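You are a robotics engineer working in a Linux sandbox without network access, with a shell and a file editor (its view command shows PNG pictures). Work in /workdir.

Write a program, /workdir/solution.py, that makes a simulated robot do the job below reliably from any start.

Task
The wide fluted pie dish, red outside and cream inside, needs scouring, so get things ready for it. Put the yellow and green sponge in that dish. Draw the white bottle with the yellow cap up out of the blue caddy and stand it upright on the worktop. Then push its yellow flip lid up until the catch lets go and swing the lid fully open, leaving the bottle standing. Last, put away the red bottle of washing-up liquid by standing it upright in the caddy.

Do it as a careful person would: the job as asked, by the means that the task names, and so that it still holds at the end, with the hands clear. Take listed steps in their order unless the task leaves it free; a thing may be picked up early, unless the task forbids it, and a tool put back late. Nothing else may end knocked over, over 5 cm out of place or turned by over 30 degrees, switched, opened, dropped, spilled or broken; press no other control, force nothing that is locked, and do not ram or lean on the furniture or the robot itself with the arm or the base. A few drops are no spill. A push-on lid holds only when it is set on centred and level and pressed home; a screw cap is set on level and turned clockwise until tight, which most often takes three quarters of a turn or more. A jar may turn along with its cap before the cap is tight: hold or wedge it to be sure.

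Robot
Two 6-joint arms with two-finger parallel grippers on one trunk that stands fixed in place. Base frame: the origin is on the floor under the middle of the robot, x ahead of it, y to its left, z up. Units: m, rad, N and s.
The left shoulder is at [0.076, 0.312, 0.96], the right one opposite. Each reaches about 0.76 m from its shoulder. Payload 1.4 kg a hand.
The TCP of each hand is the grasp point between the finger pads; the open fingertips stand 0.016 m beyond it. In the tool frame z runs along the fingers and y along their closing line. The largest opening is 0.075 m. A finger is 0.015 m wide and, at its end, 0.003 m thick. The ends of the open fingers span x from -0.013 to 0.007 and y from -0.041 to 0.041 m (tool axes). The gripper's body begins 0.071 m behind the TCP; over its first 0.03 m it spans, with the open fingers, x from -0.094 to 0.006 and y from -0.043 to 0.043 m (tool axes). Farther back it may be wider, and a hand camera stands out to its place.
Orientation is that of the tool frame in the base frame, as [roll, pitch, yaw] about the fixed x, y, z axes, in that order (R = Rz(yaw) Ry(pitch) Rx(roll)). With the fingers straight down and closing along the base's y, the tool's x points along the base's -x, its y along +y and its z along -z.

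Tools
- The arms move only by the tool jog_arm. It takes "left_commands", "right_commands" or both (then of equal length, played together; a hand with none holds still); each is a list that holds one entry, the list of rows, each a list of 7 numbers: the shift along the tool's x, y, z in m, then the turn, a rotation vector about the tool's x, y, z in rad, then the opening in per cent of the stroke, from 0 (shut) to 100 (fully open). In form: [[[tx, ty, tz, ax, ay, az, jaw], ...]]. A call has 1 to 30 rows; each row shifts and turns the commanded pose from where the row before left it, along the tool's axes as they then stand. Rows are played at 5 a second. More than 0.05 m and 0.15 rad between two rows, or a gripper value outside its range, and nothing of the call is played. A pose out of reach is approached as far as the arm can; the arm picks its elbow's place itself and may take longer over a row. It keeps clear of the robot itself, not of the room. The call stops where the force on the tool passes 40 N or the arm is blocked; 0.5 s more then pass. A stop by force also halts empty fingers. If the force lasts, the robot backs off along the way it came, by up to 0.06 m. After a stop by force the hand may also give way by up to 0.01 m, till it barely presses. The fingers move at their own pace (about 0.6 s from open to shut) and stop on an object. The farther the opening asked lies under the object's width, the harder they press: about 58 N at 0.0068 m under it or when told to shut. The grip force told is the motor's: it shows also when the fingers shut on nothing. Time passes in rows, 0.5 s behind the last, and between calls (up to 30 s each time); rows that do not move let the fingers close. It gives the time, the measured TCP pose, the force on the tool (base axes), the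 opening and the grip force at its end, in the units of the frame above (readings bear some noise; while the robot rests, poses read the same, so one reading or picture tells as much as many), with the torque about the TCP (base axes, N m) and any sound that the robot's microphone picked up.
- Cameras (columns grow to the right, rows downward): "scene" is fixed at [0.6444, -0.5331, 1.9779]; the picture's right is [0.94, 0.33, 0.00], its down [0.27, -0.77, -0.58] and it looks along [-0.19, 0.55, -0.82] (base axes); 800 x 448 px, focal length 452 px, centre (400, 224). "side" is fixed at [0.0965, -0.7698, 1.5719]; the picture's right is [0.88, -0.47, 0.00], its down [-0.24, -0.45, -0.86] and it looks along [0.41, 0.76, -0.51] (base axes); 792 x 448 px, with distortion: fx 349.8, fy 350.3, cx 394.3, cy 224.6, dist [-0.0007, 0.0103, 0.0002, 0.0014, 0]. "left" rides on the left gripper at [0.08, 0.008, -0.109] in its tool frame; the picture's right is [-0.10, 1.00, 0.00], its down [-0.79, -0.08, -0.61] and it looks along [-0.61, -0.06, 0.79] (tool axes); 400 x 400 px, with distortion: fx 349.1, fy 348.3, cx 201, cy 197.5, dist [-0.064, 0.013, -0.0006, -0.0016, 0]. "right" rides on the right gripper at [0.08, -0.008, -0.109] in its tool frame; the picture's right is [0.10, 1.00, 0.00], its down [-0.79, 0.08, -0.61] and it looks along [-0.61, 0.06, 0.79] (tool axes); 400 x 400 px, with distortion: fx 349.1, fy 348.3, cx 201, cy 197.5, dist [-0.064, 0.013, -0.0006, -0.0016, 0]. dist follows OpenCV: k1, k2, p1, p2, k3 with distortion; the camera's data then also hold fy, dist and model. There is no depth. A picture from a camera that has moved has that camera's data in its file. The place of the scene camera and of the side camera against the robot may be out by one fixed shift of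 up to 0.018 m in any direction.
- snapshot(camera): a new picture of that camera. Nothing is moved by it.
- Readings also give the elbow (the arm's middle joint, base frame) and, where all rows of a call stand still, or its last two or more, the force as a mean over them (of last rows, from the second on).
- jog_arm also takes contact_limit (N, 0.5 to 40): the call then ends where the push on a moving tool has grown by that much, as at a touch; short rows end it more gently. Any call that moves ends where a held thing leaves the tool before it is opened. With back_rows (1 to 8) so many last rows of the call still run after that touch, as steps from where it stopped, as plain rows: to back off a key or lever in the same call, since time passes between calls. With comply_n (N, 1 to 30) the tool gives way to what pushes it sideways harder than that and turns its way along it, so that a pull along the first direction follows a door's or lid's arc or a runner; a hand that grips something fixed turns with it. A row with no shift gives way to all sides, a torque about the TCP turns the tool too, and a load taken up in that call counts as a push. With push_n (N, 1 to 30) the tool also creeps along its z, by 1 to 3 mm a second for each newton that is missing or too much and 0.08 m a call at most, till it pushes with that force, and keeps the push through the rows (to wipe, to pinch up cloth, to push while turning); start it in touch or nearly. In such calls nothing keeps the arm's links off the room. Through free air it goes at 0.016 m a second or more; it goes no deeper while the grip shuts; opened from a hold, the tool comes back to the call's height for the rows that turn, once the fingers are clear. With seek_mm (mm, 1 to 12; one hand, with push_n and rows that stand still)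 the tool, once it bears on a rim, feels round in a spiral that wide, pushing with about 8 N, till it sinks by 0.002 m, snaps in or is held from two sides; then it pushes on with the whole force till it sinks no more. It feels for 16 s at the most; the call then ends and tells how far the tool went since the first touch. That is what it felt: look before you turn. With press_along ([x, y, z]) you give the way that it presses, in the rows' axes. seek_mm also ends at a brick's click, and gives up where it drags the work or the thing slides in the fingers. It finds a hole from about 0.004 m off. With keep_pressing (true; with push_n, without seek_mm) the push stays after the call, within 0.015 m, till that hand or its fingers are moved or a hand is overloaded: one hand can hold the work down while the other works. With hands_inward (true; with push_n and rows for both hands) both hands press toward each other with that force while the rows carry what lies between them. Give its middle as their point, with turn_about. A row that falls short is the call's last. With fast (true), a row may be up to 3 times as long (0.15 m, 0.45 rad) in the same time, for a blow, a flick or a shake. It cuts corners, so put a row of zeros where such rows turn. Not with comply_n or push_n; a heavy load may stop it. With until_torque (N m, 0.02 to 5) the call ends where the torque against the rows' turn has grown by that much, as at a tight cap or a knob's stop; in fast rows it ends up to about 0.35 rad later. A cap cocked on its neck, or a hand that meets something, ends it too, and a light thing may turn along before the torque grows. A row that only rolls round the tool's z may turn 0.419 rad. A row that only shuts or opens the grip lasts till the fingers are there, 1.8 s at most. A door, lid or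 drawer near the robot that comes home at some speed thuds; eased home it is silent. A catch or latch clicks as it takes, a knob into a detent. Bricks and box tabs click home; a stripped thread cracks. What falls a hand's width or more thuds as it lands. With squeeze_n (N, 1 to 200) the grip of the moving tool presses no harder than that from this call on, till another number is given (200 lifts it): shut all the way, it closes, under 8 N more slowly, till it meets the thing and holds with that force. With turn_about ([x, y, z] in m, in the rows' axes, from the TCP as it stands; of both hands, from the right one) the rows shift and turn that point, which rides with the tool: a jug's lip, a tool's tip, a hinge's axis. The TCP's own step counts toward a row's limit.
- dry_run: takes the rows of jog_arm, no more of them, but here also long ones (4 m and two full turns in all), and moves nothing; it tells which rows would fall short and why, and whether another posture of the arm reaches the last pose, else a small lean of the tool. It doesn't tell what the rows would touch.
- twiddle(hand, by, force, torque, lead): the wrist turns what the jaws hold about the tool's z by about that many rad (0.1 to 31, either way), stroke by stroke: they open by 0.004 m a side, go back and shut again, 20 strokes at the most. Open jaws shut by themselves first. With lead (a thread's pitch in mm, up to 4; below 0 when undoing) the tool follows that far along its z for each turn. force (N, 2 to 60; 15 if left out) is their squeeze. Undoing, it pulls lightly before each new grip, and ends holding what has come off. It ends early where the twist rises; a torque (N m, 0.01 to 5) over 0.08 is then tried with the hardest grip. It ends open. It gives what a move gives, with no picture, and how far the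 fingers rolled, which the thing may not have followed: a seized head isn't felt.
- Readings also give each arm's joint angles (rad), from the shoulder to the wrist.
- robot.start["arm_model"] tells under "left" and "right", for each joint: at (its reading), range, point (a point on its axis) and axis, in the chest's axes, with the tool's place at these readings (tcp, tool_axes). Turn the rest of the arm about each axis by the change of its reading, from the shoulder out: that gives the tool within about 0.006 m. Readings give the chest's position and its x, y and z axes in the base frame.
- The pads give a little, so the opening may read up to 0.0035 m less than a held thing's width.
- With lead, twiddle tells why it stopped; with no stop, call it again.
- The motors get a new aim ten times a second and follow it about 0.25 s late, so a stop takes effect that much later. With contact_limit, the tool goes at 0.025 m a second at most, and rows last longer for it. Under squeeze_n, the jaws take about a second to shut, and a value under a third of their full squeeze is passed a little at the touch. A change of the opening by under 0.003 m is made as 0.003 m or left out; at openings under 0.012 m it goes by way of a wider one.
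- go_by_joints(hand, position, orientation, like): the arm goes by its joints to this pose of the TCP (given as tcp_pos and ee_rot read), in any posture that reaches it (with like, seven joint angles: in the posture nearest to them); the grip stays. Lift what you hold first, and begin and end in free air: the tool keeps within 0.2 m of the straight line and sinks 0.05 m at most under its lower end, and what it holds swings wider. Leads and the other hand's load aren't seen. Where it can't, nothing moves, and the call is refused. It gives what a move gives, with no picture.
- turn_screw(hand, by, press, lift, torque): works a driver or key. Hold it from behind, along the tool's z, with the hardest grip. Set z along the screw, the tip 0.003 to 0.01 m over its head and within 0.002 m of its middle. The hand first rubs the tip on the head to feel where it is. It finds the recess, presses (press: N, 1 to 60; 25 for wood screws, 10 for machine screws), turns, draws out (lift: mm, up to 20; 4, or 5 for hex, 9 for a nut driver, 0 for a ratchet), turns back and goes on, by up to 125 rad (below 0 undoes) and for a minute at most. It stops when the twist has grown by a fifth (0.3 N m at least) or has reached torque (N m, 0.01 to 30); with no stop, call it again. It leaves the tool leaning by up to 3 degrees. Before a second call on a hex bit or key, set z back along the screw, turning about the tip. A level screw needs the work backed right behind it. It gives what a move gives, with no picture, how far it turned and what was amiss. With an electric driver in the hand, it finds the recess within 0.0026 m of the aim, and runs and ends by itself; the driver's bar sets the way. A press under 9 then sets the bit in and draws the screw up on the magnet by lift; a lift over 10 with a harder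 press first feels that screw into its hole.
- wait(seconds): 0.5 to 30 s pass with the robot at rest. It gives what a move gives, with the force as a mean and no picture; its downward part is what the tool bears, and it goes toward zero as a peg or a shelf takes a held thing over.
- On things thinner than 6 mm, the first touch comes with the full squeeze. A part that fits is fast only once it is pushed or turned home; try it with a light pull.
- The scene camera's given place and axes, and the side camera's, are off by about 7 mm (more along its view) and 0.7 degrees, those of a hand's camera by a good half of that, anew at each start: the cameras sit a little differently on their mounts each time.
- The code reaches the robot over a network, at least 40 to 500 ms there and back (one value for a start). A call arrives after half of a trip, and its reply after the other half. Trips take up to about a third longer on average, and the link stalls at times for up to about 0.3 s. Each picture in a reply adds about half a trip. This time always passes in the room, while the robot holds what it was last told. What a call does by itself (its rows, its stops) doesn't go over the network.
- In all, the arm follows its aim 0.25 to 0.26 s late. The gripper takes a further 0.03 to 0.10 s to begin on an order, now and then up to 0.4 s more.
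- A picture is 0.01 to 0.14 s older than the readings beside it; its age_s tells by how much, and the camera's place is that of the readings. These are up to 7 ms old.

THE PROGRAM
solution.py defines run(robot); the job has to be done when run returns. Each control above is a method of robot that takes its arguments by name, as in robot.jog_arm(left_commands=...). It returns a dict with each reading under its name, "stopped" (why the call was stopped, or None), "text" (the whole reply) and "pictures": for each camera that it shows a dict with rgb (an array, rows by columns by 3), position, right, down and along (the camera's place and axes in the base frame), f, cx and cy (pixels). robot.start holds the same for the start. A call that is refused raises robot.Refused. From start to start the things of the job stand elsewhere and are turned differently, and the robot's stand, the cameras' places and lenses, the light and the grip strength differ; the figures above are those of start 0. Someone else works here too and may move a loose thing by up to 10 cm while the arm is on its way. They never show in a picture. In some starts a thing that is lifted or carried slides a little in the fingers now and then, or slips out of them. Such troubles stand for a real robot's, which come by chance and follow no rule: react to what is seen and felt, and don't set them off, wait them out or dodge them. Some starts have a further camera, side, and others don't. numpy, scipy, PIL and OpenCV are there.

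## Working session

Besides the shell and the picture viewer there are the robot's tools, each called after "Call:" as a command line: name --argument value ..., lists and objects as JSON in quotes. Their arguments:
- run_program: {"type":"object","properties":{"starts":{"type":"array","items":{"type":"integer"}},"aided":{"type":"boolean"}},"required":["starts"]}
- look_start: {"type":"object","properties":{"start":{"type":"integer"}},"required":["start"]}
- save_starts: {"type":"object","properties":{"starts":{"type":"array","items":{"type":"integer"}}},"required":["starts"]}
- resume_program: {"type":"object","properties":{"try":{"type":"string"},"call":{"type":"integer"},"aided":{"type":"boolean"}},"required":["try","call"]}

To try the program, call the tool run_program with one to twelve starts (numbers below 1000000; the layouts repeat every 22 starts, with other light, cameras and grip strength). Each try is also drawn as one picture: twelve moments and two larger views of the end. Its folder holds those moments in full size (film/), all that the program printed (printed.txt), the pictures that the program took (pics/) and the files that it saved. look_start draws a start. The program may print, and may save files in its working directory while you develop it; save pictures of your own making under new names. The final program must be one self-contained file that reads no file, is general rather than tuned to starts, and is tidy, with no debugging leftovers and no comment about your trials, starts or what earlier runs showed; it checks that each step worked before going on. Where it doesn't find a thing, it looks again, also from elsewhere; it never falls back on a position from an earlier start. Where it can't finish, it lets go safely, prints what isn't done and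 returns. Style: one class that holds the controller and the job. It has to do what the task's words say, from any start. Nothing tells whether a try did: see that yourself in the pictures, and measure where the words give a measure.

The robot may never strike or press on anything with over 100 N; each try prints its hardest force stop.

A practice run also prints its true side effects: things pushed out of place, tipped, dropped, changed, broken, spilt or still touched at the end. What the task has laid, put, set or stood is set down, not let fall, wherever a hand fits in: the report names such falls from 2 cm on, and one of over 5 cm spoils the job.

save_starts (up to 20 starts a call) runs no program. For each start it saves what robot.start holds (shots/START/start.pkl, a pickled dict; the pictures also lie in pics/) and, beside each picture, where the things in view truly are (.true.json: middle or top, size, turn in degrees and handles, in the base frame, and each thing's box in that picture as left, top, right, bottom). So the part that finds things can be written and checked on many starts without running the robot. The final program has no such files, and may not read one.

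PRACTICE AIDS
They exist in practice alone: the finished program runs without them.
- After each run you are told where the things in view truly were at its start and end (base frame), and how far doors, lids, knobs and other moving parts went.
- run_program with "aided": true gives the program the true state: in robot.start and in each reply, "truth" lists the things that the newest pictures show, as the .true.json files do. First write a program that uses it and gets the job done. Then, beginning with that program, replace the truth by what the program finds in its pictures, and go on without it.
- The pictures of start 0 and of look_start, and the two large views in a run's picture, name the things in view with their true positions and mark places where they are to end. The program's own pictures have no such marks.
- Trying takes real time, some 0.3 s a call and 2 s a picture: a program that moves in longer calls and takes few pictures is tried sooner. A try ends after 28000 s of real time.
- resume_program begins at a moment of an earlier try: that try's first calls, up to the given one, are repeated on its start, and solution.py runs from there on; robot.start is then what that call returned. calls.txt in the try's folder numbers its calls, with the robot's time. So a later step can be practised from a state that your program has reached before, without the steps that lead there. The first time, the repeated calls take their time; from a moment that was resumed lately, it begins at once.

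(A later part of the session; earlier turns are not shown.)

```bash
cd /workdir; cat src/c_vision.py
```

```text
# ---------------------------------------------------------------- pictures

def make_view(picture):
    """A picture with its camera. axes holds the camera's right, down and along as rows; error is how far off it may
    show a known thing; glint is the width in pixels up to which a gap in a colour is taken for a highlight."""
    rgb = cv2.GaussianBlur(np.asarray(picture['rgb'], np.float32), (0, 0), 0.7)
    pixels = rgb[::4, ::4].reshape(-1, 3) + 1
    grey = pixels[(pixels.min(1) > 0.65 * pixels.max(1)) & (pixels.max(1) < 245)]
    rgb /= np.median(np.vstack([grey / grey.mean(1, keepdims=True), np.ones((100, 3))]), 0)
    return SimpleNamespace(
        rgb=rgb, clear=np.ones(rgb.shape[:2], np.float32), colours={}, error=0.003, glint=1,
        position=np.array(picture['position'], float),
        axes=Rotation.from_matrix([picture['right'], picture['down'], picture['along']]).as_matrix(),
        focal=np.array([picture['f'], picture.get('fy', picture['f'])]), centre=np.array([picture['cx'], picture['cy']]),
        dist=np.array(picture.get('dist', np.zeros(5)), float))


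def project(view, points):
    local = (points - view.position) @ view.axes.T
    xy = np.clip(local[..., :2] / np.maximum(local[..., 2:], 0.005), -2.5, 2.5)
    x, y = xy[..., 0], xy[..., 1]
    r2 = x * x + y * y
    k1, k2, p1, p2, k3 = view.dist
    gain = 1 + r2 * (k1 + r2 * (k2 + r2 * k3))
    bent = np.stack([x * gain + 2 * p1 * x * y + p2 * (r2 + 2 * x * x),
                     y * gain + 2 * p2 * x * y + p1 * (r2 + 2 * y * y)], -1)
    return bent * view.focal + view.centre


def paint(view, image, points, value):
    """Fill the part of an image that a convex body covers."""
    cv2.fillConvexPoly(image, cv2.convexHull(np.round(project(view, points)).astype(np.int32)), value)


def hide(view, points):
    """Mark the part of the picture behind a convex body as telling nothing."""
    paint(view, view.clear, points, 0)


def sample(image, pixels):
    """Image values at fractional pixels; zero outside the picture."""
    flat = pixels.reshape(-1, 2).astype(np.float32)
    count = len(flat)
    flat = np.pad(flat, ((0, 1024 - count % 1024), (0, 0)))
    values = cv2.remap(image, flat.reshape(-1, 1024, 2), None, cv2.INTER_LINEAR, borderValue=0)
    return values.ravel()[:count].reshape(pixels.shape[:-1])


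def colour(view, name):
    """How strongly each pixel shows the colour, and whether it counts as that colour."""
    if name not in view.colours:
        r, g, b = np.moveaxis(view.rgb, 2, 0)
        if name == 'foam':
            strength = np.minimum(r, g)
            member = (colour(view, 'yellow')[1] > 0) | (strength > 185)
        elif name == 'blue':
            strength = b - r
            member = (strength > 0.33 * b + 6) & (b - g > 0.17 * b + 2)
        elif name == 'red':
            strength = r - np.maximum(g, b)
            member = strength > 0.45 * r + 8
        elif name == 'yellow':
            strength = np.minimum(r, g) - b
            member = (strength > 0.26 * r + 8) & (g > 0.66 * r)
        elif name == 'green':
            strength = np.minimum(g - (r + b) / 2, g - r)
            member = (g - (r + b) / 2 > 0.05 * g + 3) & (g - r > 0.03 * g + 1) & (r < 185)
        elif name == 'pale':
            strength = view.rgb.min(2)
            member = (strength > 100) & (strength > 0.6 * view.rgb.max(2))
        else:
            strength = -60 * np.log(g + 10)
            member = g < 0.8 * cv2.dilate(g, np.ones((15, 15), np.uint8))
        images = strength, member.astype(np.float32)
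        if name in ('yellow', 'red', 'blue'):
            kernel = cv2.getStructuringElement(cv2.MORPH_ELLIPSE, (view.glint, view.glint))
            images = [cv2.morphologyEx(image, cv2.MORPH_CLOSE, kernel) for image in images]
        view.colours[name] = images
    return view.colours[name]


def outline(view, shape, state, count=90):
    """Points on a shape's silhouette (in its own frame), their outward normals in the picture and their colours."""
    pose = frame_of(state)
    pixels = [project(view, carried(pose, points)) for _, points in shape]
    hulls = [cv2.convexHull(p.astype(np.float32), returnPoints=False)[:, 0] for p in pixels]
    sides = [np.roll(p[hull], -1, 0) - p[hull] for p, hull in zip(pixels, hulls)]
    lengths = [np.linalg.norm(side, axis=1) + 1e-9 for side in sides]
    normals = [np.c_[side[:, 1], -side[:, 0]] / length[:, None] for side, length in zip(sides, lengths)]
    spacing = np.clip(np.linalg.norm([length.sum() for length in lengths]) / count, 1.5, 400 / count)
    depths = [np.linalg.norm(carried(pose, points).mean(0) - view.position) for _, points in shape]
    found = []
    for i, (name, points) in enumerate(shape):
        ends = np.cumsum(lengths[i])
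        along = np.arange(0, ends[-1], spacing)
        side = np.searchsorted(ends, along, 'right')
        part = (1 - (ends[side] - along) / lengths[i][side])[:, None]
        spots = points[hulls[i][side]] * (1 - part) + points[np.roll(hulls[i], -1)[side]] * part
        border = project(view, carried(pose, spots))
        keep = np.ones(len(spots), bool)
        for j, (other, _) in enumerate(shape):
            if j != i and not (name in ('green', 'red') and other != name and depths[i] < depths[j]):
                beyond = border + (1 + view.glint / 2 if other == name else 1.5) * normals[i][side]
                gap = ((beyond[:, None] - pixels[j][hulls[j]]) * normals[j]).sum(2).max(1)
                keep &= gap > (0 if other == name or j > i else -3)
        found.append((spots[keep], normals[i][side][keep], np.full(keep.sum(), name, object)))
    return [np.concatenate(column) for column in zip(*found)]


def shares(names, weights, pale):
    """How much each point of an outline counts: each colour alike, but pale less, as walls and shade mimic its edges."""
    weights = weights * [(pale if name == 'pale' else 1) / max(weights[names == name].sum(), 10) for name in names]
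    return weights / max(weights.sum(), 1e-9)


def search(view, shape, states, shifts, band):
    """Among the states, each moved by each shift, the one that best has the shape's colours just inside its
    silhouette and not just outside; what lies well below its origin counts little. Gives the score and that state."""
    blur = 0.5 * band * view.focal[0] / np.linalg.norm(placed(states[len(states) // 2], shape[0][1]).mean(0) - view.position)
    images = {name: cv2.GaussianBlur(colour(view, name)[1] * view.clear, (0, 0), np.clip(blur, 0.5, 10))
              for name, _ in shape}
    found = [(0.0, states[0])]
    for state in states:
        spots, normals, names = outline(view, shape, state, 44)
        points, outward = placed(state, spots), band * normals @ view.axes[:2]
        weights = shares(names, np.exp(-(np.minimum(spots[:, 2], 0) / 0.03) ** 2), 0.25)
        score = np.zeros(len(shifts))
        for name in set(names):
            mine = names == name
            inside = sample(images[name], project(view, (points - outward)[mine] + shifts[:, None]))
            outside = sample(images[name], project(view, (points + outward)[mine] + shifts[:, None]))
            score += (inside - outside) @ weights[mine]
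        found.append((score.max(), state + np.r_[shifts[score.argmax()], 0, 0, 0]))
    return best(found)


def edges(view, name, pixels, normals, reach):
    """How far along each normal the colour ends; NaN where it does not within reach."""
    strength, member = colour(view, name)
    steps = np.arange(-reach - 3, reach + 3.1, 0.5)
    line = pixels[:, None] + steps[:, None] * normals[:, None]
    values, within, clear = sample(strength, line), sample(member, line), sample(view.clear, line)
    fall = np.maximum(values[:, 4:-8] - values[:, 8:-4], 0)
    wanted = (within[:, :-12] + within[:, 2:-10] > 0.8) & (within[:, 12:] < 0.6)
    if name == 'pale':
        values = np.array([sample(channel, line) for channel in cv2.split(view.rgb)])
        fall = np.linalg.norm(values[..., 4:-8] - values[..., 8:-4], axis=0)
        wanted = (fall > 8) & (fall >= np.roll(fall, 1, 1)) & (fall >= np.roll(fall, -1, 1))
    steps = steps[6:-6]
    merit = fall * wanted * (clear[:, 12:] > 0.9) * np.exp(-0.5 * (steps / reach) ** 2)
    weight = fall ** 2 * (abs(steps - steps[merit.argmax(1)][:, None]) < 1.6) + 1e-9
    return np.where(merit.max(1) > 2, (weight * steps).sum(1) / weight.sum(1), np.nan)


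def fit(view, shape, state, prior, spread, reaches=(10, 7, 5, 3, 3, 3)):
    """Pull the shape's silhouette onto its colours' edges. Gives the state, and which share of its first colour's
    edges was found."""
    spread, support = np.maximum(spread, 1e-6), 0.0
    for reach in reaches:
        spots, normals, names = outline(view, shape, state)
        pixels, *moved = project(view, placed(state + 1e-5 * np.eye(7, 6, -1), spots))
        misses = np.full(len(spots), np.nan)
        for name in set(names):
            mine = names == name
            misses[mine] = edges(view, name, pixels[mine], normals[mine], reach)
        seen = sample(view.clear, pixels) > 0.9
        good = seen & np.isfinite(misses)
        rows, misses = ((np.array(moved) - pixels) * normals).sum(2).T[good] / 1e-5, misses[good]
        main = names == shape[0][0]
        support = (abs(misses[main[good]]) < 2).sum() / max((seen & main).sum(), min(0.4 * main.sum(), 20), 1)
        share, change = 0.25 * good.sum() * shares(names, 1.0 * good, 0.8)[good], np.zeros(6)
        for scale in (0.7 * reach, 0.45 * reach, 0.3 * reach):
            weight = share / (1 + ((misses - rows @ change) / scale) ** 2) ** 2
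            change = np.linalg.solve(rows.T @ (rows * weight[:, None]) + np.diag(spread ** -2),
                                     rows.T @ (weight * misses) + (prior - state) / spread ** 2)
        state = state + change
    return state, support


def contrast(view, shape, state):
    """How well the picture's edges, of whatever colour, run along the shape's silhouette."""
    spots, normals, _ = outline(view, shape, state)
    pixels = project(view, placed(state, spots))
    steps = [sample(plane, pixels + 2 * normals) - sample(plane, pixels - 2 * normals) for plane in cv2.split(view.rgb)]
    seen = sample(view.clear, pixels)
    return np.sqrt(np.linalg.norm(steps, axis=0)) @ seen / max(seen.sum(), 1)


def places(thing, guess, reach, heights):
    """States and shifts that together cover the worktop within reach of a guess."""
    cells = int(np.ceil(reach / 0.13))
    middles, steps = np.linspace(-reach, reach, 2 * cells + 1)[1::2], np.arange(-reach, reach, 0.007 * cells) / cells
    states = guess + mesh(middles, middles, [0], np.radians(thing.yaws), [0], [0])
    on_worktop = abs(states[:, 0] - EDGE - 0.27) < 0.27 + reach / cells
    return states[on_worktop] if on_worktop.any() else states, mesh(steps, steps, heights)


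def find(view, thing, guess, reach):
    """State of a thing that the scene camera shows within reach of a guess, or None."""
    score, state = search(view, thing.shape, *places(thing, guess, reach, [0]), thing.band)
    spread = [0.02, 0.02, 0, 0.3 if len(thing.yaws) > 1 else 0, 0, 0]
    state, support = fit(view, thing.shape, state, state, spread, (10, 10, 8) if thing.name == 'caddy' else (4, 3, 3))
    plain = distance(state, guess) < 0.03 or in_sight(view, thing.shape, state) > 0.5
    return state if plain and score > 0.25 and support > 0.35 else None


def find_by_hand(view, thing, guess, reach):
    """The same for a hand's camera, whose place and aim are less sure."""
    lift = np.r_[thing.height * UP, 0, 0, 0]
    states, shifts = places(thing, guess + lift, reach, np.linspace(-view.error, view.error, 5))
    _, state = search(view, raised(thing.shape, thing.height), states, shifts, 0.007)
    state, quality = locate(view, [thing.shape], thing.height, state - lift, [0], 0.05)
    return np.r_[state[:4], 0, 0] if quality > 0.3 and in_sight(view, thing.shape, state) > 0.35 else None


def coverage(view, shape, state):
    """How many pixels of a shape show its colours, less those that show no thing's colour at all."""
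    bare = 1 - np.max([colour(view, name)[1] for name in ('red', 'blue', 'yellow', 'green', 'pale')], 0)
    votes = np.zeros_like(bare)
    for name, points in sorted(shape, key=lambda one: -np.linalg.norm(placed(state, one[1]).mean(0) - view.position)):
        mask = np.zeros(bare.shape, np.uint8)
        paint(view, mask, placed(state, points), 1)
        votes = np.where(mask, colour(view, name)[1] - bare, votes)
    return (votes * view.clear).sum()


def in_sight(view, shape, state):
    """The share of a shape's silhouette that nothing is known to hide."""
    seen = sample(view.clear, project(view, placed(state, outline(view, shape, state)[0])))
    return seen.sum() / max(len(seen), 1)


def has_moved(view, thing, before, now):
    """Whether the picture speaks for a new state rather than the old one, even if that is partly hidden."""
    if distance(before, now) < 2.2 * thing.band:
        return False
    old, new = (search(view, thing.shape, state[None], np.zeros((1, 3)), thing.band)[0] for state in (before, now))
    return new > old + 0.4 * (1 - in_sight(view, thing.shape, before)) ** 2


def raised(shape, height):
    """The shape with its origin moved up to this height."""
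    return [(name, points - height * UP) for name, points in shape]


def locate(view, shapes, height, guess, yaws, reach):
    """State of a thing that a hand's camera sees from close by, within reach of a guess, and in any of these shapes;
    and how well it fits.

    The hand's readings are some degrees off, so the thing seems to lean: here, about its point at the given height."""
    shapes = [raised(shape, height) for shape in shapes]
    guess = guess + np.r_[height * UP, 0, 0, 0]
    ray = unit(guess[:3] - view.position)
    view.glint = 1 + 2 * round(0.005 * view.focal[0] / np.linalg.norm(guess[:3] - view.position))
    across = unit(np.cross(ray, view.axes[0]))
    steps = np.arange(-reach, reach + 1e-6, 0.004)
    layers = [mesh(steps, steps, [depth]) @ np.array([across, np.cross(ray, across), ray])
              for depth in np.linspace(-0.8, 0.8, 5) * reach]
    states = guess + np.outer(np.radians(yaws), np.eye(6)[3])
    _, state, shape = best((*search(view, shape, states, np.vstack(layers), 0.005), shape) for shape in shapes)
    prior, spread = np.r_[guess[:3], state[3:]], [reach / 2] * 3 + [0.3 if len(yaws) > 1 else 0.1, 0.06, 0.06]
    starts = [search(view, shape, prior[None], layer, 0.005) for layer in layers]
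    fits = [(score, fit(view, shape, start, prior, spread)[0]) for score, start in starts]
    _, state, score = best((score * contrast(view, shape, state), state, score) for score, state in fits)
    leans = np.outer(np.arange(-9, 9.1, 0.5) * DEG, np.r_[0, 0, 0, 0, unit(ray[:2])])
    state = max(np.r_[state[:4], 0, 0] + leans, key=lambda state: contrast(view, shape, state))
    state, support = fit(view, shape, state, prior, spread, (4, 3, 3))
    return np.r_[state[:3] - height * UP, guess[3] + wrap(state[3] - guess[3], np.pi), state[4:]], score * support


def lid_angle(view, state):
    """How far the flip lid is open on the white bottle, for the state that locate has given."""
    height, steps = THINGS['white bottle'].height, np.arange(-0.006, 0.0061, 0.002)
    states, shifts = state[None] + np.r_[height * UP, 0, 0, 0], mesh(steps, steps, steps)
    return max(LID_ANGLES, key=lambda angle: search(view, raised(white_bottle(angle)[:2], height), states, shifts, 0.002)[0])
```

```bash
cd /workdir; cat src/d_arm.py src/e_room.py src/f_grips.py src/z1_motion.py
```

```text
# ---------------------------------------------------------------- the arms

BASE = {'left': np.array([0.06, 0.3, 0.96]), 'right': np.array([0.06, -0.3, 0.96])}
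OTHER = {'left': 'right', 'right': 'left'}
SHOULDER, UPPER, FORE, WRIST = 0.02, 0.264, np.hypot(0.245, 0.06), 0.074
CRANK = np.arctan2(0.06, 0.245)
WRIST_TO_TCP = np.array([0.044, 0.0, 0.166])
LOWEST = np.array([-2.0, -1.536, CRANK + 0.1, -1.536, -1.536, -2.06])
HIGHEST = np.array([2.0, 2.06, 3.05, 1.536, 1.536, 2.06])
STIFFNESS = np.array([80.0, 80.0, 80.0, 10.0, 10.0, 10.0])        # N m / rad
FRICTION = np.array([0.008, 0.014, 0.012, 0.007, 0.008, 0.006])   # rad that a moving joint trails its aim
STROKE = 0.075
DRIFT = np.array([0.025, 0.025, 0.035])                           # how far the readings' error varies with the posture
HEAVY = 3.9             # a load that bends the wrist so far that jog_arm, unlike go_by_joints, takes the arm for blocked

# Corners of one open finger's tip, of that whole finger and of the palm, in the tool frame.
FINGERTIP = np.array([[0.0058, 0.0463, -0.014], [0.0055, 0.0428, 0.002], [0.005, 0.0402, 0.016],
                      [0.0042, 0.0378, 0.016], [-0.0065, 0.0376, 0.016], [-0.02, 0.0376, 0.001]])
FINGER = np.vstack([FINGERTIP, [[0.007, 0.066, -0.056], [0.007, 0.0376, -0.056], [-0.065, 0.0376, -0.04],
                                [-0.065, 0.06, -0.056]]])
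PALM = mesh([-0.1, 0.007], [-0.07, 0.07], [-0.064, -0.07])
NAIL = (-0.0015, 0.0, 0.016)        # the end of the shut fingers
MIRROR = np.array([1, -1, 1])


def pointing(heading, pitch, roll=0.0):
    """Tool axes with the fingers along a heading and pitched down; at zero roll they close level, camera below."""
    heading, pitch, roll = np.broadcast_arrays(heading, pitch, roll)
    angles = np.stack([heading, pitch + np.pi / 2, roll], -1)
    return Rotation.from_euler('ZYZ', angles.reshape(-1, 3)).as_matrix().reshape(heading.shape + (3, 3))


def reaching(point, axes, spot):
    """The pose with these axes that puts a spot of the tool on a point."""
    return frame(point - axes @ np.asarray(spot, float), axes)


def backed(pose, way):
    """The pose drawn back along the fingers."""
    return shifted(pose, -way * pose[..., :3, 2])


def facing(hand, out=0.22, height=0.22, pitch=30 * DEG, heading=0.0):
    """A pose in front of the worktop, facing it; by default the one in which the hand is parked."""
    return frame(BASE[hand] + out * level(heading) + height * UP, pointing(heading, pitch))


def forward(hand, joints):
    """The tool's pose, and a point on each joint's axis with its direction."""
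    swing, lift, elbow, bend, side, roll = np.moveaxis(joints[..., None], -2, 0)
    out = level(swing[..., 0])
    across = np.cross(UP, out)
    shoulder = BASE[hand] + SHOULDER * out
    middle = shoulder + UPPER * (np.sin(lift) * out + np.cos(lift) * UP)
    slope = lift + elbow - CRANK
    cuff = middle + FORE * (np.sin(slope) * out + np.cos(slope) * UP)
    ahead = np.sin(lift + elbow + bend) * out + np.cos(lift + elbow + bend) * UP
    wrist = cuff + WRIST * ahead
    under = np.cross(across, ahead)
    z = np.cos(side) * ahead + np.sin(side) * across
    x = np.cos(roll) * under + np.sin(roll) * np.cross(z, under)
    axes = np.stack([x, np.cross(z, x), z], -1)
    return (frame(wrist + axes @ WRIST_TO_TCP, axes),
            np.stack([BASE[hand] + 0 * out, shoulder, middle, cuff, wrist, wrist], -2),
            np.stack([UP + 0 * out, across, across, across, -under, z], -2))


def inverse(hand, pose):
    """Joint angles for a pose. Out of reach, the elbow comes out beyond its range, the more the farther."""
    x, z = pose[..., :3, 0], pose[..., :3, 2]
    wrist = pose[..., :3, 3] - pose[..., :3, :3] @ WRIST_TO_TCP - BASE[hand]
    swing = np.arctan2(wrist[..., 1], wrist[..., 0])
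    out = level(swing)
    side = np.arcsin(np.clip((z * np.cross(UP, out)).sum(-1), -1, 1))
    pitch = np.arctan2(-z[..., 2], (z * out).sum(-1))
    under = -np.sin(pitch)[..., None] * out - np.cos(pitch)[..., None] * UP
    roll = np.arctan2((x * np.cross(z, under)).sum(-1), (x * under).sum(-1))
    far = (wrist * out).sum(-1) - SHOULDER - WRIST * np.cos(pitch)
    high = wrist[..., 2] + WRIST * np.sin(pitch)
    span = np.hypot(far, high)
    lift = np.arctan2(far, high) - np.arccos(np.clip((span ** 2 + UPPER ** 2 - FORE ** 2) / (2 * span * UPPER), -1, 1))
    elbow = CRANK + np.arccos(np.clip((span ** 2 - UPPER ** 2 - FORE ** 2) / (2 * UPPER * FORE), -1, 1))
    bend = pitch + np.pi / 2 - lift - elbow
    return np.stack([swing, lift, elbow - 5 * np.maximum(span - UPPER - FORE, 0), bend, side, roll], -1)


def slack(joints):
    """How far the joints are from the nearest end of their ranges."""
    return np.minimum(joints - LOWEST, HIGHEST - joints).min(-1)


def spare_reach(joints):
    """How much farther the wrist would get with the elbow straight."""
    return (UPPER + FORE) * (1 - np.cos((joints[..., 2] - CRANK) / 2))


def yielding(hand, joints, force, spot=(0.0, 0.0, 0.0)):
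    """How far each soft joint gives under a force that acts at a spot of the tool."""
    pose, points, axes = forward(hand, joints)
    lever = carried(pose, np.array([spot], float)) - points
    return (axes * np.cross(lever, np.asarray(force, float)[..., None, :])).sum(-1) / STIFFNESS


def rows_through(poses):
    """Rows for jog_arm that lead from each pose to the next: one each, or more where one would be too long."""
    for start, end in zip(poses, poses[1:]):
        way = max(np.linalg.norm((end - start)[:3, 3]) / 0.049, np.linalg.norm(turn_between(start, end)) / 0.148)
        for pose in straight(start, end, int(way) + 1):
            yield [*(pose - start)[:3, 3] @ start[:3, :3], *turn_between(start, pose)]
            start = pose


def corners_of(postures):
    """The few postures of a path between which the joints can move evenly, and not too far at a time."""
    first = 0
    for last in range(1, len(postures)):
        chord, ways = postures[last] - postures[first], np.array(postures[first:last]) - postures[first]
        aside = ways - np.outer(ways @ chord, chord) / (chord @ chord + 1e-9)
        if abs(aside).max() > 0.015 or abs(chord).max() > 0.4:
            first = last - 1
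            yield postures[first]
    yield postures[-1]


# ---------------------------------------------------------------- room to move

# Balls [x, y, z, radius] in the tool frame; a finger's are given for shut jaws.
FINGER_BALLS = np.array([[-0.001, 0.001, 0.010, 0.006], [-0.007, 0.002, -0.004, 0.011], [-0.005, 0.005, -0.024, 0.012],
                         [-0.03, 0.005, -0.024, 0.012], [-0.008, 0.013, -0.045, 0.015], [-0.05, 0.013, -0.045, 0.015]])
HAND_BALLS = np.vstack([mesh([-0.012, -0.05, -0.085], [-0.027, 0, 0.027], [-0.078], [0.02]),
                        mesh([-0.044], [0], [-0.11, -0.14, -0.17], [0.036]),
                        mesh([0, 0.025, 0.05], [0], [-0.123], [0.012]), [[0.081, 0, -0.118, 0.022]]])
FINGERS = 2 * len(FINGER_BALLS)

# The worktop and the robot's trunk, each as a state with a block like those of the things.
FURNITURE = [(np.array([EDGE + 1, 0, 0, 0]), [1, 2, 0.001, 0, 0, 0]), (np.zeros(4), [0.05, 0.05, 0.05, 1, 0, 0])]


def arm_balls(hand, joints, opening):
    """Centres and radii of balls that cover the fingers, then the hand and the forearm."""
    pose, points, _ = forward(hand, joints)
    finger = FINGER_BALLS + [0, opening / 2, 0, 0]
    balls = np.vstack([finger, finger * [*MIRROR, 1], HAND_BALLS])
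    part = np.linspace(0, 1, 6)[:, None]
    forearm = points[..., 2:3, :] * (1 - part) + points[..., 3:4, :] * part
    return np.concatenate([carried(pose, balls[:, :3]), forearm], -2), np.r_[balls[:, 3], np.full(len(part), 0.045)]


def room(centres, radii, blocks):
    """Least distance from the balls to the blocks; below zero inside one."""
    xs, ys, zs = np.ascontiguousarray(np.moveaxis(centres - TOP * UP, -1, 0), np.float32)
    least = np.ones(xs.shape, np.float32)
    for state, (length, width, corner, height, wall, middle) in blocks:
        x, y, yaw = (state[..., i, None].astype(np.float32) for i in (0, 1, 3))
        u = abs((xs - x) * np.cos(yaw) + (ys - y) * np.sin(yaw)) - (length - corner)
        v = abs((ys - y) * np.cos(yaw) - (xs - x) * np.sin(yaw) - middle) - (width - corner)
        beside = corner_distance(u, v) - corner
        least = np.minimum(least, corner_distance(abs(beside) - wall / 2 if wall else beside, zs - height))
    return (least - radii).min(-1)


def solid(blocks):
    return [(state, [*block[:4], 0, block[5]]) for state, block in blocks]


def corner_distance(u, v):
    """Signed distance from the quadrant in which u and v are both negative."""
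    return np.sqrt(np.maximum(u, 0) ** 2 + np.maximum(v, 0) ** 2) + np.minimum(np.maximum(u, v), 0)


def apart(first, second):
    """Least distance between two sets of balls."""
    (a, a_radii), (b, b_radii) = [(centres.astype(np.float32), radii.astype(np.float32)) for centres, radii in (first, second)]
    squares = (a * a).sum(-1)[..., :, None] + (b * b).sum(-1)[..., None, :] - 2 * a @ np.swapaxes(b, -1, -2)
    return (np.sqrt(np.maximum(squares, 0)) - a_radii[:, None] - b_radii).min((-1, -2))


def crowding(margin):
    """Cost of a margin: 1 for none, falling off quickly with room to spare."""
    return np.exp(-np.maximum(margin, 0) / 0.012) + np.maximum(-margin, 0) / 0.003


# ---------------------------------------------------------------- grips; all of these take stacks of choices as well

def nearest(heading, line):
    """Of the two ways along a line, the heading that is nearer to the given one."""
    return heading - wrap(heading - line, np.pi)


def grip_on(thing, state, choice):
    """The tool's pose on a thing, for a choice of [heading, pitch, roll, way off its middle]."""
    heading, pitch, roll, off = choice.T
    if thing.name == 'sponge':
        heading = nearest(heading, state[..., 3])
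    point = state[..., :3] + (thing.height + 0.02 * abs(roll))[..., None] * UP - off[..., None] * level(heading)
    return reaching(point, turn(roll[..., None] * level(heading)) @ pointing(heading, pitch), thing.spot)


def held_as(thing, state, choice):
    """The tool's pose in the frame of the thing it holds; the pads take out the roll as they shut."""
    return np.linalg.inv(frame_of(state)) @ grip_on(thing, state, choice * [1, 1, 0, 1])


def landing(name, site, origin, grip, choice):
    """A held thing's poses over a site and on it, for a choice of [x, y, lean, way short, the hand's heading]."""
    x, y, lean, short, heading = choice.T
    yaw = origin[..., 3]
    foot = origin[..., :3] + x[..., None] * level(yaw) + y[..., None] * level(yaw + np.pi / 2) + SITES[site].floor * UP
    upright = turn((heading - np.arctan2(-grip[..., 0, 1], grip[..., 1, 1]))[..., None] * UP)
    leaning = frame(foot + 0.045 * np.sin(lean)[..., None] * UP, turn(lean[..., None] * level(heading - np.pi / 2)) @ upright)
    hover = shifted(leaning, SITES[site].lift * UP - short[..., None] * level(heading))
    return hover, leaning if name == 'sponge' else frame(foot, upright)


def raising(thing, state, choice, part):
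    """A tipped bottle's own pose, and the tool's on its cap, part of the way up, for a choice within RAISING_CHOICES.

    The bottle turns on the edge of its foot, and its cap turns between the pads."""
    heading, first, last, swing, drag = choice.T
    side, across = np.sign(thing.tilt), state[3] + np.pi / 2
    start = frame_of(state) @ thing.own
    edge = carried(start, np.array([[0, -0.022 * side, 0]]))[0]
    axes = turn(part * swing[..., None] * UP) @ turn(-part * thing.tilt * DEG * level(state[3]))
    own = frame(edge - axes @ edge - min(1.3 * part, 1) * side * drag[..., None] * level(across), axes) @ start
    tool = pointing(nearest(heading, across) + part * swing, first + part * (last - first))
    return own, reaching(own[..., :3, 3] + THINGS[thing.name].height * own[..., :3, 2], tool, thing.spot)


def holding(state, choice):
    """The left hand's pose on the white bottle's body, for a choice within LID_CHOICES."""
    height, pitch, _ = choice.T
    return frame_of(state) @ reaching(height[..., None] * UP, pointing(0.0, pitch), (0, 0, 0.008))


def lid_dislike(choice):
    """A steep left hand, or a right one with little slant, lets the left hand hide the cap from the right camera."""
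    _, pitch, slant = choice.T
    return (pitch / (15 * DEG)) ** 2 + (slant / (14 * DEG) - 1) ** 2


def touching(state, choice, point, pitch=0.0):
    """The right hand's pose, flat on its side, with the end of its shut fingers at a point of the white bottle."""
    return frame_of(state) @ reaching(np.array(point), pointing(np.pi / 2 + choice.T[2], pitch, np.pi / 2), NAIL)


# ---------------------------------------------------------------- the controller and the job

class Job:
    """Things are kept where the scene camera sees them; each arm has an offset from there to its own readings."""

    def __init__(self, robot):
        self.robot = robot
        self.reading = dict(robot.start)
        self.random = np.random.default_rng(0)
        self.things = {}                # each thing's state
        self.tilts = dict.fromkeys(THINGS, 0)
        self.shown = {}                 # where the scene camera last showed each thing
        self.unsure = set(THINGS)       # things that have to be seen again before their place is relied on
        self.lid = 0.0                  # the flip lid's angle when it was last seen
        self.lid_pushes, self.lid_swung = 0, False
        self.border = None              # y beyond which other things may stand on the worktop
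        self.usual_offset = None
        self.legs = ()                  # the way that the held thing is to go
        self.arms = {}
        for hand in BASE:
            pose = self.pose(hand)
            self.arms[hand] = SimpleNamespace(
                aim=pose, goal=inverse(hand, pose), sense=np.zeros(6), jaw=100.0, force=np.zeros(3), spot=np.zeros(3),
                offset=np.zeros(3), lean=np.zeros(3), mount=np.zeros(6), holds=None, grip=None)
            self.forget(hand)

    # ---- readings

    def pose(self, hand):
        axes = Rotation.from_euler('xyz', self.reading[hand + '_ee_rot']).as_matrix()
        return frame(self.reading[hand + '_tcp_pos'], axes)

    def joints(self, hand):
        return inverse(hand, self.pose(hand))

    def gap(self, hand):
        return self.reading[hand + '_finger_gap']

    def grips(self, hand):
        """Whether the hand still has what it has picked up."""
        return self.arms[hand].holds is not None and self.gap(hand) > 0.012

    def target(self, hand):
        """The pose that the tool was last sent to."""
        return forward(hand, self.arms[hand].goal)[0]

    def miss(self, hand):
        return (self.pose(hand) - self.target(hand))[:3, 3]

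    # ---- moving

    def jog(self, hand, rows, **options):
        rows = [[*map(float, row), self.arms[hand].jaw] for row in rows]
        self.reading.update(self.robot.jog_arm(**{hand + '_commands': [rows]}, **options))
        self.check_stop(hand)

    def go(self, hand, pose):
        """Command a pose outright."""
        self.reading.update(self.robot.go_by_joints(
            hand=hand, position=pose[:3, 3].tolist(), like=self.reading[hand + '_joint angles'],
            orientation=Rotation.from_matrix(pose[:3, :3]).as_euler('xyz').tolist()))
        self.arms[hand].aim = pose

    def relax(self, hand):
        """Go on from the pose that the tool has, whatever it was told before."""
        self.arms[hand].goal, self.arms[hand].force = self.joints(hand), np.zeros(3)
        self.go(hand, self.pose(hand))

    def check_stop(self, hand):
        reason = self.reading['stopped']
        if reason:
            self.relax(hand)
            raise RuntimeError(f'the {hand} arm stopped: {reason}')

    def play(self, hand, goals, force=None):
        """Lead the joints through the goals, aiming off for friction and for the force on the tool.

        Without a force the move is through free air, and where it ends teaches the arm's model."""
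        arm, free = self.arms[hand], force is None
        force = -arm.model[12] * UP if free else force
        goals = np.atleast_2d(goals)
        if slack(goals).min() < -0.02:
            raise RuntimeError(f'a pose is out of reach of the {hand} arm')
        forces = np.linspace(force if free else arm.force, force, len(goals) + 1)[1:]
        aims, before = [], self.joints(hand)
        for goal, give in zip(goals, yielding(hand, goals, forces, arm.spot)):
            moves = abs(goal - before) > 0.002
            arm.sense, before = np.where(moves, np.sign(goal - before), arm.sense), np.where(moves, goal, before)
            aims.append(np.clip(goal - give + arm.sense * arm.model[:6] + arm.model[6:12], LOWEST, HIGHEST))
        arm.goal, arm.force = goals[-1], force
        if arm.holds and force[2] < -HEAVY:
            for aim in corners_of(aims):
                self.go(hand, forward(hand, aim)[0])
                self.check_stop(hand)
        else:
            poses = [arm.aim, *forward(hand, np.array(aims))[0]]
            rows, arm.aim = [*rows_through(poses), np.zeros(6)], poses[-1]
            for first in range(0, len(rows), 30):
                self.jog(hand, rows[first:first + 30])
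        if arm.holds and not self.grips(hand):
            raise RuntimeError(f'the {arm.holds} has left the {hand} hand')
        if free:
            self.learn(hand)

    def forget(self, hand):
        """Start the arm's model afresh: each joint's friction, each joint's steady offset, and the weight in the hand."""
        arm = self.arms[hand]
        arm.model, arm.doubt = np.r_[FRICTION, np.zeros(7)], np.diag(np.r_[0.6 * FRICTION, 0.3 * FRICTION, 0] ** 2)

    def learn(self, hand):
        """Kalman step on the arm's model, from how far the resting joints stand off their aims."""
        arm, joints = self.arms[hand], self.joints(hand)
        rows = np.c_[np.diag(arm.sense), np.eye(6), -yielding(hand, joints, -UP, arm.spot)]
        arm.doubt += np.diag(np.r_[0.08 * FRICTION, 0.15 * FRICTION, 0] ** 2)
        gain = arm.doubt @ rows.T @ np.linalg.inv(rows @ arm.doubt @ rows.T + np.diag((0.3 * FRICTION) ** 2))
        arm.model += gain @ np.clip(inverse(hand, arm.aim) - joints - rows @ arm.model, -0.05, 0.05)
        arm.doubt -= gain @ rows @ arm.doubt

    def bear(self, hand, weight):
        """Tell the arm's model what the hand is expected to bear from now on."""
        arm = self.arms[hand]
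        arm.doubt[12, :] = arm.doubt[:, 12] = 0
        arm.model[12], arm.doubt[12, 12] = weight, (0.15 * weight) ** 2

    def line(self, hand, pose, step=0.025, force=None):
        """Move the tool straight to a pose, slowing down at the end."""
        start = self.target(hand)
        way = np.linalg.norm((pose - start)[:3, 3]) + 0.2 * np.linalg.norm(turn_between(start, pose))
        poses = straight(start, pose, 4 * (int(way / step) + 1))
        self.play(hand, inverse(hand, poses[[*range(2, len(poses), 4), -1]]), force)

    def swing(self, hand, *postures, step=0.11):
        """Move the joints evenly through these postures."""
        corners = np.array([self.arms[hand].goal, *postures])
        ways = np.r_[0, np.cumsum(abs(np.diff(corners, axis=0)).max(1) + 1e-6)]
        stops = np.linspace(0, ways[-1], int(ways[-1] / step) + 2)[1:]
        self.play(hand, np.transpose([np.interp(stops, ways, angles) for angles in corners.T]))

    def settle(self, hand, within):
        """In free air, aim again until the tool reads where it should be."""
        for _ in range(2):
            if np.linalg.norm(self.miss(hand)) > within:
                self.play(hand, self.arms[hand].goal)
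        if np.linalg.norm(self.miss(hand)) > 4 * within:
            raise RuntimeError(f'something is in the way of the {hand} arm')

    def jaws(self, hand, opening, squeeze=200):
        self.arms[hand].jaw = 100 * opening / STROKE
        self.jog(hand, np.zeros((3, 6)), squeeze_n=squeeze)

    def travel(self, hand, pose):
        """Move to a pose by a way that keeps clear of the things and of the other arm, and keeps a bottle upright."""
        arm, other = self.arms[hand], OTHER[hand]
        start, end = arm.goal, inverse(hand, pose)
        blocks, opening = self.blocks(hand, self.things, arm.holds), self.gap(hand)
        centres, radii = arm_balls(other, self.joints(other), self.gap(other))
        other_arm = centres + arm.offset - self.arms[other].offset, radii

        def corners(detours):
            return np.linspace(start, end, 4) + np.pad(detours.reshape(-1, 2, 6), ((0, 0), (1, 1), (0, 0)))

        def margins(detours, count):
            joints = np.linspace(corners(detours)[:, :-1], corners(detours)[:, 1:], count + 1)[1:]
            found = [self.margin(hand, joints, opening, blocks, arm.model[12]),
                     apart(arm_balls(hand, joints, opening), other_arm)]
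            if arm.holds:
                load = forward(hand, joints)[0] @ np.linalg.inv(arm.grip)
                found.append(self.load_margin(hand, self.thing(arm.holds), load, blocks + FURNITURE))
                if arm.holds != 'sponge':
                    found.append(0.2 * (25 * DEG - np.arccos(np.clip(load[..., 2, 2], -1, 1))))
            return np.min(found, 0)

        def cost(detours):
            length = np.linalg.norm(np.diff(corners(detours), axis=1), axis=2).sum(1)
            return crowding(margins(detours, 8) - 0.02).mean((0, 2)) + 0.1 * length

        detours = np.zeros((1, 12))
        for enough, spread in ((0.04, 0.3), (0.01, 0.6), (0.003, 1.0)):
            if margins(detours, 20).min() < enough:
                found, least = minimise(cost, [(-spread, spread)] * 12, self.random, rounds=16, size=50)
                detours = found[None] if least < cost(detours)[0] else detours
        margin = margins(detours, 20)
        if margin.min() < min(0, margin[0, 0, 0] - 0.003, margin[-1, 0, -1] - 0.003):
            raise RuntimeError(f'there is no clear way for the {hand} arm')
        self.swing(hand, *corners(detours)[0, 1:], step=0.07 if arm.holds else 0.11)

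    def park(self, hand):
        if abs(self.arms[hand].goal - inverse(hand, facing(hand))).max() > 0.01:
            self.travel(hand, facing(hand))
```

```bash
cd /workdir; cat src/z2_look.py src/z3_plan.py
```

```text
    # ---- looking

    def picture(self, camera):
        return self.robot.snapshot(camera=camera)['pictures'][camera]

    def calibrate(self, hand, picture):
        """Find how the hand's camera sits on its mount from where it shows the open fingertips. Tells if that worked."""
        pose, view = self.pose(hand), make_view(picture)
        view.position, view.axes = (view.position - pose[:3, 3]) @ pose[:3, :3], view.axes @ pose[:3, :3]
        tips, steps = [piece('dark', FINGERTIP), piece('dark', FINGERTIP * MIRROR)], np.arange(-0.009, 0.0091, 0.0015)
        _, state = search(view, tips, np.zeros((1, 6)), mesh(steps, steps, steps) @ view.axes, 0.0015)
        state, support = fit(view, tips, state, np.zeros(6), [0.006] * 3 + [0.008] * 3)
        if support > 0.5:
            self.arms[hand].mount = state
        return support > 0.5

    def hand_view(self, hand):
        view, pose = make_view(self.picture(hand)), self.pose(hand)
        mend = pose @ np.linalg.inv(pose @ frame_of(self.arms[hand].mount))
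        view.position, view.axes = carried(mend, view.position[None])[0], view.axes @ mend[:3, :3].T
        for other in BASE:
            finger, shift = FINGER + [0, (self.gap(other) - STROKE) / 2, 0], self.shift(hand) - self.shift(other)
            for part in (finger, finger * MIRROR, PALM):
                points = carried(self.pose(other), part) + shift[:3]
                if other == hand or ((points - view.position) @ view.axes[2]).min() > 0.01:
                    hide(view, points)
        view.clear = cv2.erode(view.clear, np.ones((5, 5), np.uint8))
        return view

    def shift(self, hand):
        """What to add to a state to have it in terms of one arm's readings."""
        return np.r_[self.arms[hand].offset, 0, 0, 0]

    def known(self, hand, name):
        return self.things[name] + self.shift(hand)

    def held_state(self, hand):
        """State of the held thing, going by the arm's readings."""
        pose = self.pose(hand) @ np.linalg.inv(self.arms[hand].grip)
        return np.r_[state_of(pose)[:4], np.cross(UP, pose[:3, 2])[:2]] - self.shift(hand)

    def put(self, name, state):
        """Take a thing as resting on whatever is under this state."""
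        self.things[name] = np.r_[state[:4], 0, 0]
        self.things[name][2] = TOP + SITES[self.site_of(name)].floor

    def site_of(self, name):
        """What a thing stands on."""
        x, y, _ = abs(carried(np.linalg.inv(frame_of(self.things['caddy'])), self.things[name][None, :3])[0])
        if x < 0.18 and y < 0.13:
            return 'caddy'
        return 'dish' if distance(self.things[name], self.things['dish']) < 0.12 else 'worktop'

    def thing(self, name):
        return posture(name, self.tilts[name], self.lid)

    def screened(self, view, name, wholly=False):
        """The view without the bottles that may hide a thing; wholly, without all that may be taken for a bottle."""
        view, own = SimpleNamespace(**{**vars(view), 'clear': view.clear.copy()}), self.things.get(name)
        states = {other: state for other, state in self.things.items() if other not in self.unsure}
        states.update({arm.holds: self.held_state(hand) for hand, arm in self.arms.items() if arm.holds})
        for other, state in states.items():
            behind = name in BOTTLES and own is not None and distance(own, view.position) < distance(state, view.position)
            if other != name and (other in BOTTLES and not behind or wholly and other != 'caddy'):
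                for block in self.thing(other).blocks:
                    hide(view, placed(state, around(block, view.error)))
        return view

    def recognise(self, view, name, finder, tilts):
        """A thing's state and tilt in a picture, or None. If it doesn't show where it was, it is sought farther off,
        at each of these tilts."""
        guess, rest = self.things.get(name), self.screened(view, name, name in BOTTLES)
        if guess is None:
            found = [(finder(rest, self.thing(name), np.array([EDGE + 0.27, -0.05, TOP, -np.pi / 2, 0, 0]), 0.65), 0)]
        else:
            found = [(finder(view, self.thing(name), guess, 0.12), self.tilts[name])]
            if found[0][0] is None or distance(found[0][0], guess) > 0.03:
                found += [(finder(rest, posture(name, tilt, self.lid), guess, 0.26), tilt) for tilt in tilts]
        return max([(state, tilt) for state, tilt in found if state is not None], default=None,
                   key=lambda one: coverage(view, posture(name, one[1], self.lid).shape, one[0]) * (0.8 if one[1] else 1))

    def survey(self, at_rest=False):
        """Look for changes with the scene camera. Gives the farthest that anything is off its expected place."""
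        view = make_view(self.picture('scene'))
        disc = ring(1, 1, 0, count=12) @ view.axes
        for hand, arm in self.arms.items():
            for centre, radius in zip(*arm_balls(hand, self.joints(hand), self.gap(hand))):
                hide(view, centre - arm.offset + (radius + 0.008) * disc)
        held = {arm.holds: hand for hand, arm in self.arms.items()}
        names = sorted(BOTTLES, key=lambda name: distance(self.things.get(name, view.position), view.position))
        return max(self.follow(held[name], view) if name in held else self.check(name, view, at_rest)
                   for name in [*names, 'caddy', 'dish', 'sponge'])

    def check(self, name, view, at_rest):
        """Bring a thing up to date with the scene camera's view, and give how far it has moved. If that shows it as
        before, it stays as it is known, since a hand's camera may have seen it better."""
        view, thing, before = self.screened(view, name), self.thing(name), self.shown.get(name)
        due = at_rest and (name in self.unsure or in_sight(view, thing.shape, self.things[name]) > 0.5)
        found = self.recognise(view, name, find, thing.tilts if due else [])
        if found and (before is None or found[1] != before[1] or has_moved(view, thing, before[0], found[0])):
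            way = distance(self.things.get(name, found[0]), found[0])
            self.shown[name], self.things[name], self.tilts[name] = found, found[0].copy(), found[1]
            self.unsure.discard(name)
            return way
        if before and due and not found:
            self.doubt(name)
        return 0.0

    def doubt(self, name):
        """Take a thing's place as unknown until any camera shows it."""
        self.unsure.add(name)
        self.shown.pop(name, None)

    def follow(self, hand, view):
        """Keep track of the held thing, and give how far off the scene camera shows it. Only the red bottle shows
        well enough in the hand to correct the arm's offset by it, and only across the line of sight."""
        arm, name, state = self.arms[hand], self.arms[hand].holds, self.held_state(hand)
        seen = find(view, self.thing(name), state, 0.05) if name == 'red bottle' else None
        across = unit(np.cross(UP, state[:3] - view.position))
        off = 0.0 if seen is None else np.clip((state - seen)[:3] @ across, -0.02, 0.02)
        arm.offset = arm.offset + off * across
        self.put(name, self.held_state(hand))
        return abs(off)

    def look_for(self, name):
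        """Search the worktop for a thing with the hands' cameras, beginning toward where it was."""
        last = self.things.get(name, np.array([EDGE + 0.1, -0.2]))
        looks = [(hand, inward * angle * DEG) for hand, inward in (('right', 1), ('left', -1)) for angle in (0, 25, 50)]
        height, pitch, tilts = (0.22, 35 * DEG, [0]) if name in BOTTLES else (0.16, 60 * DEG, THINGS[name].tilts)
        for hand, heading in sorted(looks, key=lambda look: distance(BASE[look[0]] + 0.45 * level(look[1]), last)):
            self.travel(hand, facing(hand, 0.26, height, pitch, heading))
            view = self.hand_view(hand)
            view.position, view.error = view.position - self.arms[hand].offset, 0.025
            found = self.recognise(self.screened(view, name), name, find_by_hand, tilts)
            if found:
                self.things[name], self.tilts[name] = found
                self.unsure.discard(name)
            self.park(hand)
            if found:
                return
        self.doubt(name)
        raise RuntimeError(f'the {name} is nowhere to be seen')

    def take_stock(self):
        """With the hands out of the way, find where everything is."""
        self.survey(at_rest=True)
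        for name in sorted(self.unsure):
            self.look_for(name)
        for name in ('sponge', *BOTTLES):
            self.put(name, self.things[name])
        if self.border is None:
            self.border = min(state[1] for state in self.things.values()) - 0.14

    def register(self):
        """Tie the scene camera to the arms by a look at a bottle from above, where nothing is in the way."""
        self.survey(at_rest=True)
        hand, name = ('right', 'red bottle') if 'red bottle' in self.things else ('left', 'white bottle')
        if name in self.unsure:
            self.look_for(name)
        cap = self.things[name][:3] + THINGS[name].height * UP
        heading = np.arctan2(*(cap - BASE[hand])[[1, 0]])
        self.travel(hand, reaching(cap, pointing(heading, 45 * DEG), (-0.02, 0, 0.12)))
        self.sight(hand, name, 0.08)
        self.park(hand)
        self.arms[OTHER[hand]].offset = self.usual_offset = self.arms[hand].offset * [1, 1, 0]

    def sight(self, hand, name, reach, height=None):
        """Look at a thing with a hand's camera and correct that arm's offset by it, as far as that is plausible, and
        the thing's state by the rest. Gives by how much the thing's state has changed for that arm."""
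        arm, thing, guess, view = self.arms[hand], self.thing(name), self.known(hand, name), self.hand_view(hand)
        any_lid = name == 'white bottle' and self.lid_pushes > 0 and not thing.tilt
        shapes = [white_bottle(angle) for angle in LID_ANGLES] if any_lid else [thing.shape]
        yaws = thing.yaws if reach > 0.03 and (name == 'sponge' or thing.tilt) else [0]
        state, quality = locate(view, shapes, thing.height, guess, yaws, reach)
        if quality < 0.14 or np.linalg.norm((state - guess)[:3]) > 1.5 * reach + 0.01:
            self.unsure.add(name)
            raise RuntimeError(f'the {hand} camera does not show the {name} where it should be')
        self.unsure.discard(name)
        if any_lid:
            self.lid = lid_angle(view, state)
        arm.lean = np.r_[state[4:], 0]
        state[:3] += np.cross(arm.lean, UP) * ((height or thing.height) - thing.height)
        arm.offset = arm.offset + (state - guess)[:3]
        if self.usual_offset is not None:
            arm.offset = np.clip(arm.offset, self.usual_offset - DRIFT, self.usual_offset + DRIFT)
        self.things[name] = np.r_[state[:4], 0, 0] - self.shift(hand)
        return (state - guess)[:4]
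    # ---- planning; a world maps the things' names to their states, or to stacks of states that they may come to have

    def blocks(self, hand, world, without=None):
        """What an arm has to keep clear of on the worktop."""
        found = [(state, block) for name, state in world.items() if name != without for block in self.thing(name).blocks]
        if self.border is not None:
            found.append((np.array([EDGE + 1, self.border - 1, 0, 0, 0, 0]), [0.97, 1, 0.001, 0.09, 0, 0]))
        return [(state + self.shift(hand), block) for state, block in found]

    def margin(self, hand, joints, opening, blocks, weight=0.0, first=0):
        """How clear the arm is of the blocks, of its joints' ends and, from its first ball on, of the furniture."""
        centres, radii = arm_balls(hand, joints, opening)
        centres = centres - self.arms[hand].offset * UP
        aims = joints - yielding(hand, joints, -weight * UP) if weight else joints
        return np.min([room(centres, radii, blocks), 0.15 * slack(aims), spare_reach(aims),
                       room(centres[..., first:, :], radii[first:], FURNITURE)], 0)

    def load_margin(self, hand, thing, poses, blocks):
        return room(carried(poses, thing.hull) - self.arms[hand].offset * UP, 0.0, blocks)

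    def handling_margins(self, hand, thing, blocks, pose, laden):
        """Margins of the open hand on its way to or from a pose on a thing, and of poses in which it carries that."""
        empty = np.stack([backed(pose, way) for way in (0, 0.045, 0.1)])
        return [*self.margin(hand, inverse(hand, empty), STROKE, blocks, 0, FINGERS),
                *self.margin(hand, inverse(hand, laden), thing.width, blocks, thing.weight, FINGERS)]

    def lid_margins(self, world, choice):
        left, right = (world['white bottle'] + self.shift(hand) for hand in ('left', 'right'))
        holds = inverse('left', np.stack([backed(holding(left, choice), way) for way in (0, 0.06, 0.125)]))
        touches = [([0, -0.085, 0.21], 0.0), ([0, -0.02, 0.26], 0.0), lid_arc(0.0), lid_arc(165 * DEG)]
        flips = inverse('right', np.stack([touching(right, choice, *touch) for touch in touches]))
        centres, radii = arm_balls('left', holds[0], STROKE)
        return [*self.margin('left', holds, STROKE, self.blocks('left', world, 'white bottle')),
                *self.margin('right', flips, 0.0, self.blocks('right', world, 'white bottle')),
                *apart(arm_balls('right', flips, 0.0), (centres + (right - left)[..., None, :3], radii))]

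    def origin(self, hand, world, site):
        return world.get(site, np.array([0, 0, TOP, 0, 0, 0])) + self.shift(hand)

    def rate_legs(self, legs, choices):
        """Margins and dislike of choices for carrying things leg by leg; a leg is (thing, hand, site)."""
        world, sites, margins, dislike = dict(self.things), {}, [], 0
        for (name, hand, site), choice in zip(legs, np.split(choices, len(legs), 1)):
            thing, state = self.thing(name), world[name] + self.shift(hand)
            blocks, grip = self.blocks(hand, world, name), self.arms[hand].grip
            if sites or self.arms[hand].holds != name:
                pose, lift = grip_on(thing, state, choice[:, :4]), SITES[sites.get(name, self.site_of(name))].lift
                laden = np.stack([shifted(pose, part * lift * UP) for part in (0.5, 1)])
                margins += self.handling_margins(hand, thing, blocks, pose, laden)
                grip = held_as(thing, state, choice[:, :4])
            hover, end = landing(name, site, self.origin(hand, world, site), grip, choice[:, 4:])
            descent = np.linspace(hover, end, 4)
            margins += self.handling_margins(hand, thing, blocks, end @ grip, descent @ grip)
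            margins += [*self.load_margin(hand, thing, descent, blocks)]
            world[name], sites[name] = state_of(end) - self.shift(hand), site
            if site == 'worktop':
                margins.append(self.load_margin(hand, thing, end, solid(blocks)) - 0.02)
                if name == 'white bottle':
                    margins += self.lid_margins(world, np.tile(np.mean(LID_CHOICES, 1), (len(choice), 1)))
            _, _, roll, off, x, y, lean, short, _ = choice.T
            dislike = dislike + (roll / 0.35) ** 2 + (off / 0.05) ** 2 + (lean / 0.7) ** 2 + short
            dislike = dislike + {'dish': (x * x + y * y) / 0.06 ** 2, 'caddy': (x / 0.15) ** 2}.get(site, 0)
        return margins, dislike

    def rate_raising(self, hand, name, choices):
        """Margins and dislike of choices for standing a tipped bottle up."""
        thing, upright, blocks = self.thing(name), posture(name), self.blocks(hand, self.things, name)
        steps = [raising(thing, self.known(hand, name), choices, part) for part in np.linspace(0, 1, 5)]
        owns, tools = map(np.array, zip(*steps))
        balls = carried(np.linalg.inv(owns) @ tools, HAND_BALLS[:, :3]) + TOP * UP
        margins = [*self.handling_margins(hand, posture(name), blocks, tools[0], tools[1:3]),
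                   *self.handling_margins(hand, posture(name), blocks, tools[-1], tools[3:]),
                   *room(balls, HAND_BALLS[:, 3], [(np.zeros(4), block) for block in upright.blocks]),
                   self.load_margin(hand, upright, owns[-1], blocks) + 0.01, owns[-1, :, 0, 3] - EDGE - 0.035]
        _, _, _, swing, drag = choices.T
        pivot = np.linalg.norm(Rotation.from_matrix((np.linalg.inv(tools[0]) @ owns[0] @ np.linalg.inv(owns[-1]) @ tools[-1])[:, :3, :3]).as_rotvec(), axis=1)
        return margins, (pivot / 2) ** 2 + swing ** 2 + (drag / 0.08) ** 2

    def choose(self, rate, bounds):
        """The choice with the most room and the least dislike, with its cost and its least margin."""
        def cost(choices):
            margins, dislike = rate(choices)
            return crowding(np.array(margins)).sum(0) + dislike

        choice, least = minimise(cost, bounds, self.random, rounds=2 * len(bounds) + 4)
        return SimpleNamespace(choice=choice, cost=least, margin=np.min(rate(choice[None])[0]))

    def plan(self, *legs):
        bounds = [bound for name, _, site in legs for bound in [HEADINGS, *THINGS[name].grips, *SITES[site].bounds, HEADINGS]]
        plan = self.choose(lambda choices: self.rate_legs(legs, choices), bounds)
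        plan.legs = legs
        return plan

    def best_plan(self, name, site, aside=()):
        """Plan to bring a thing to a site: straight, or else after setting it or another thing down elsewhere."""
        plans = [self.plan((name, hand, site)) for hand in BASE]
        if max(plan.margin for plan in plans) < 0.012:
            plans += [self.plan((first, hand, 'worktop'), (name, then, site))
                      for first in (name, *aside) for hand in BASE for then in BASE]
        plan = min(plans, key=lambda plan: plan.cost + 0.7 * len(plan.legs))
        if plan.margin < 0:
            raise RuntimeError(f'there is no room to move the {name}')
        return plan
```

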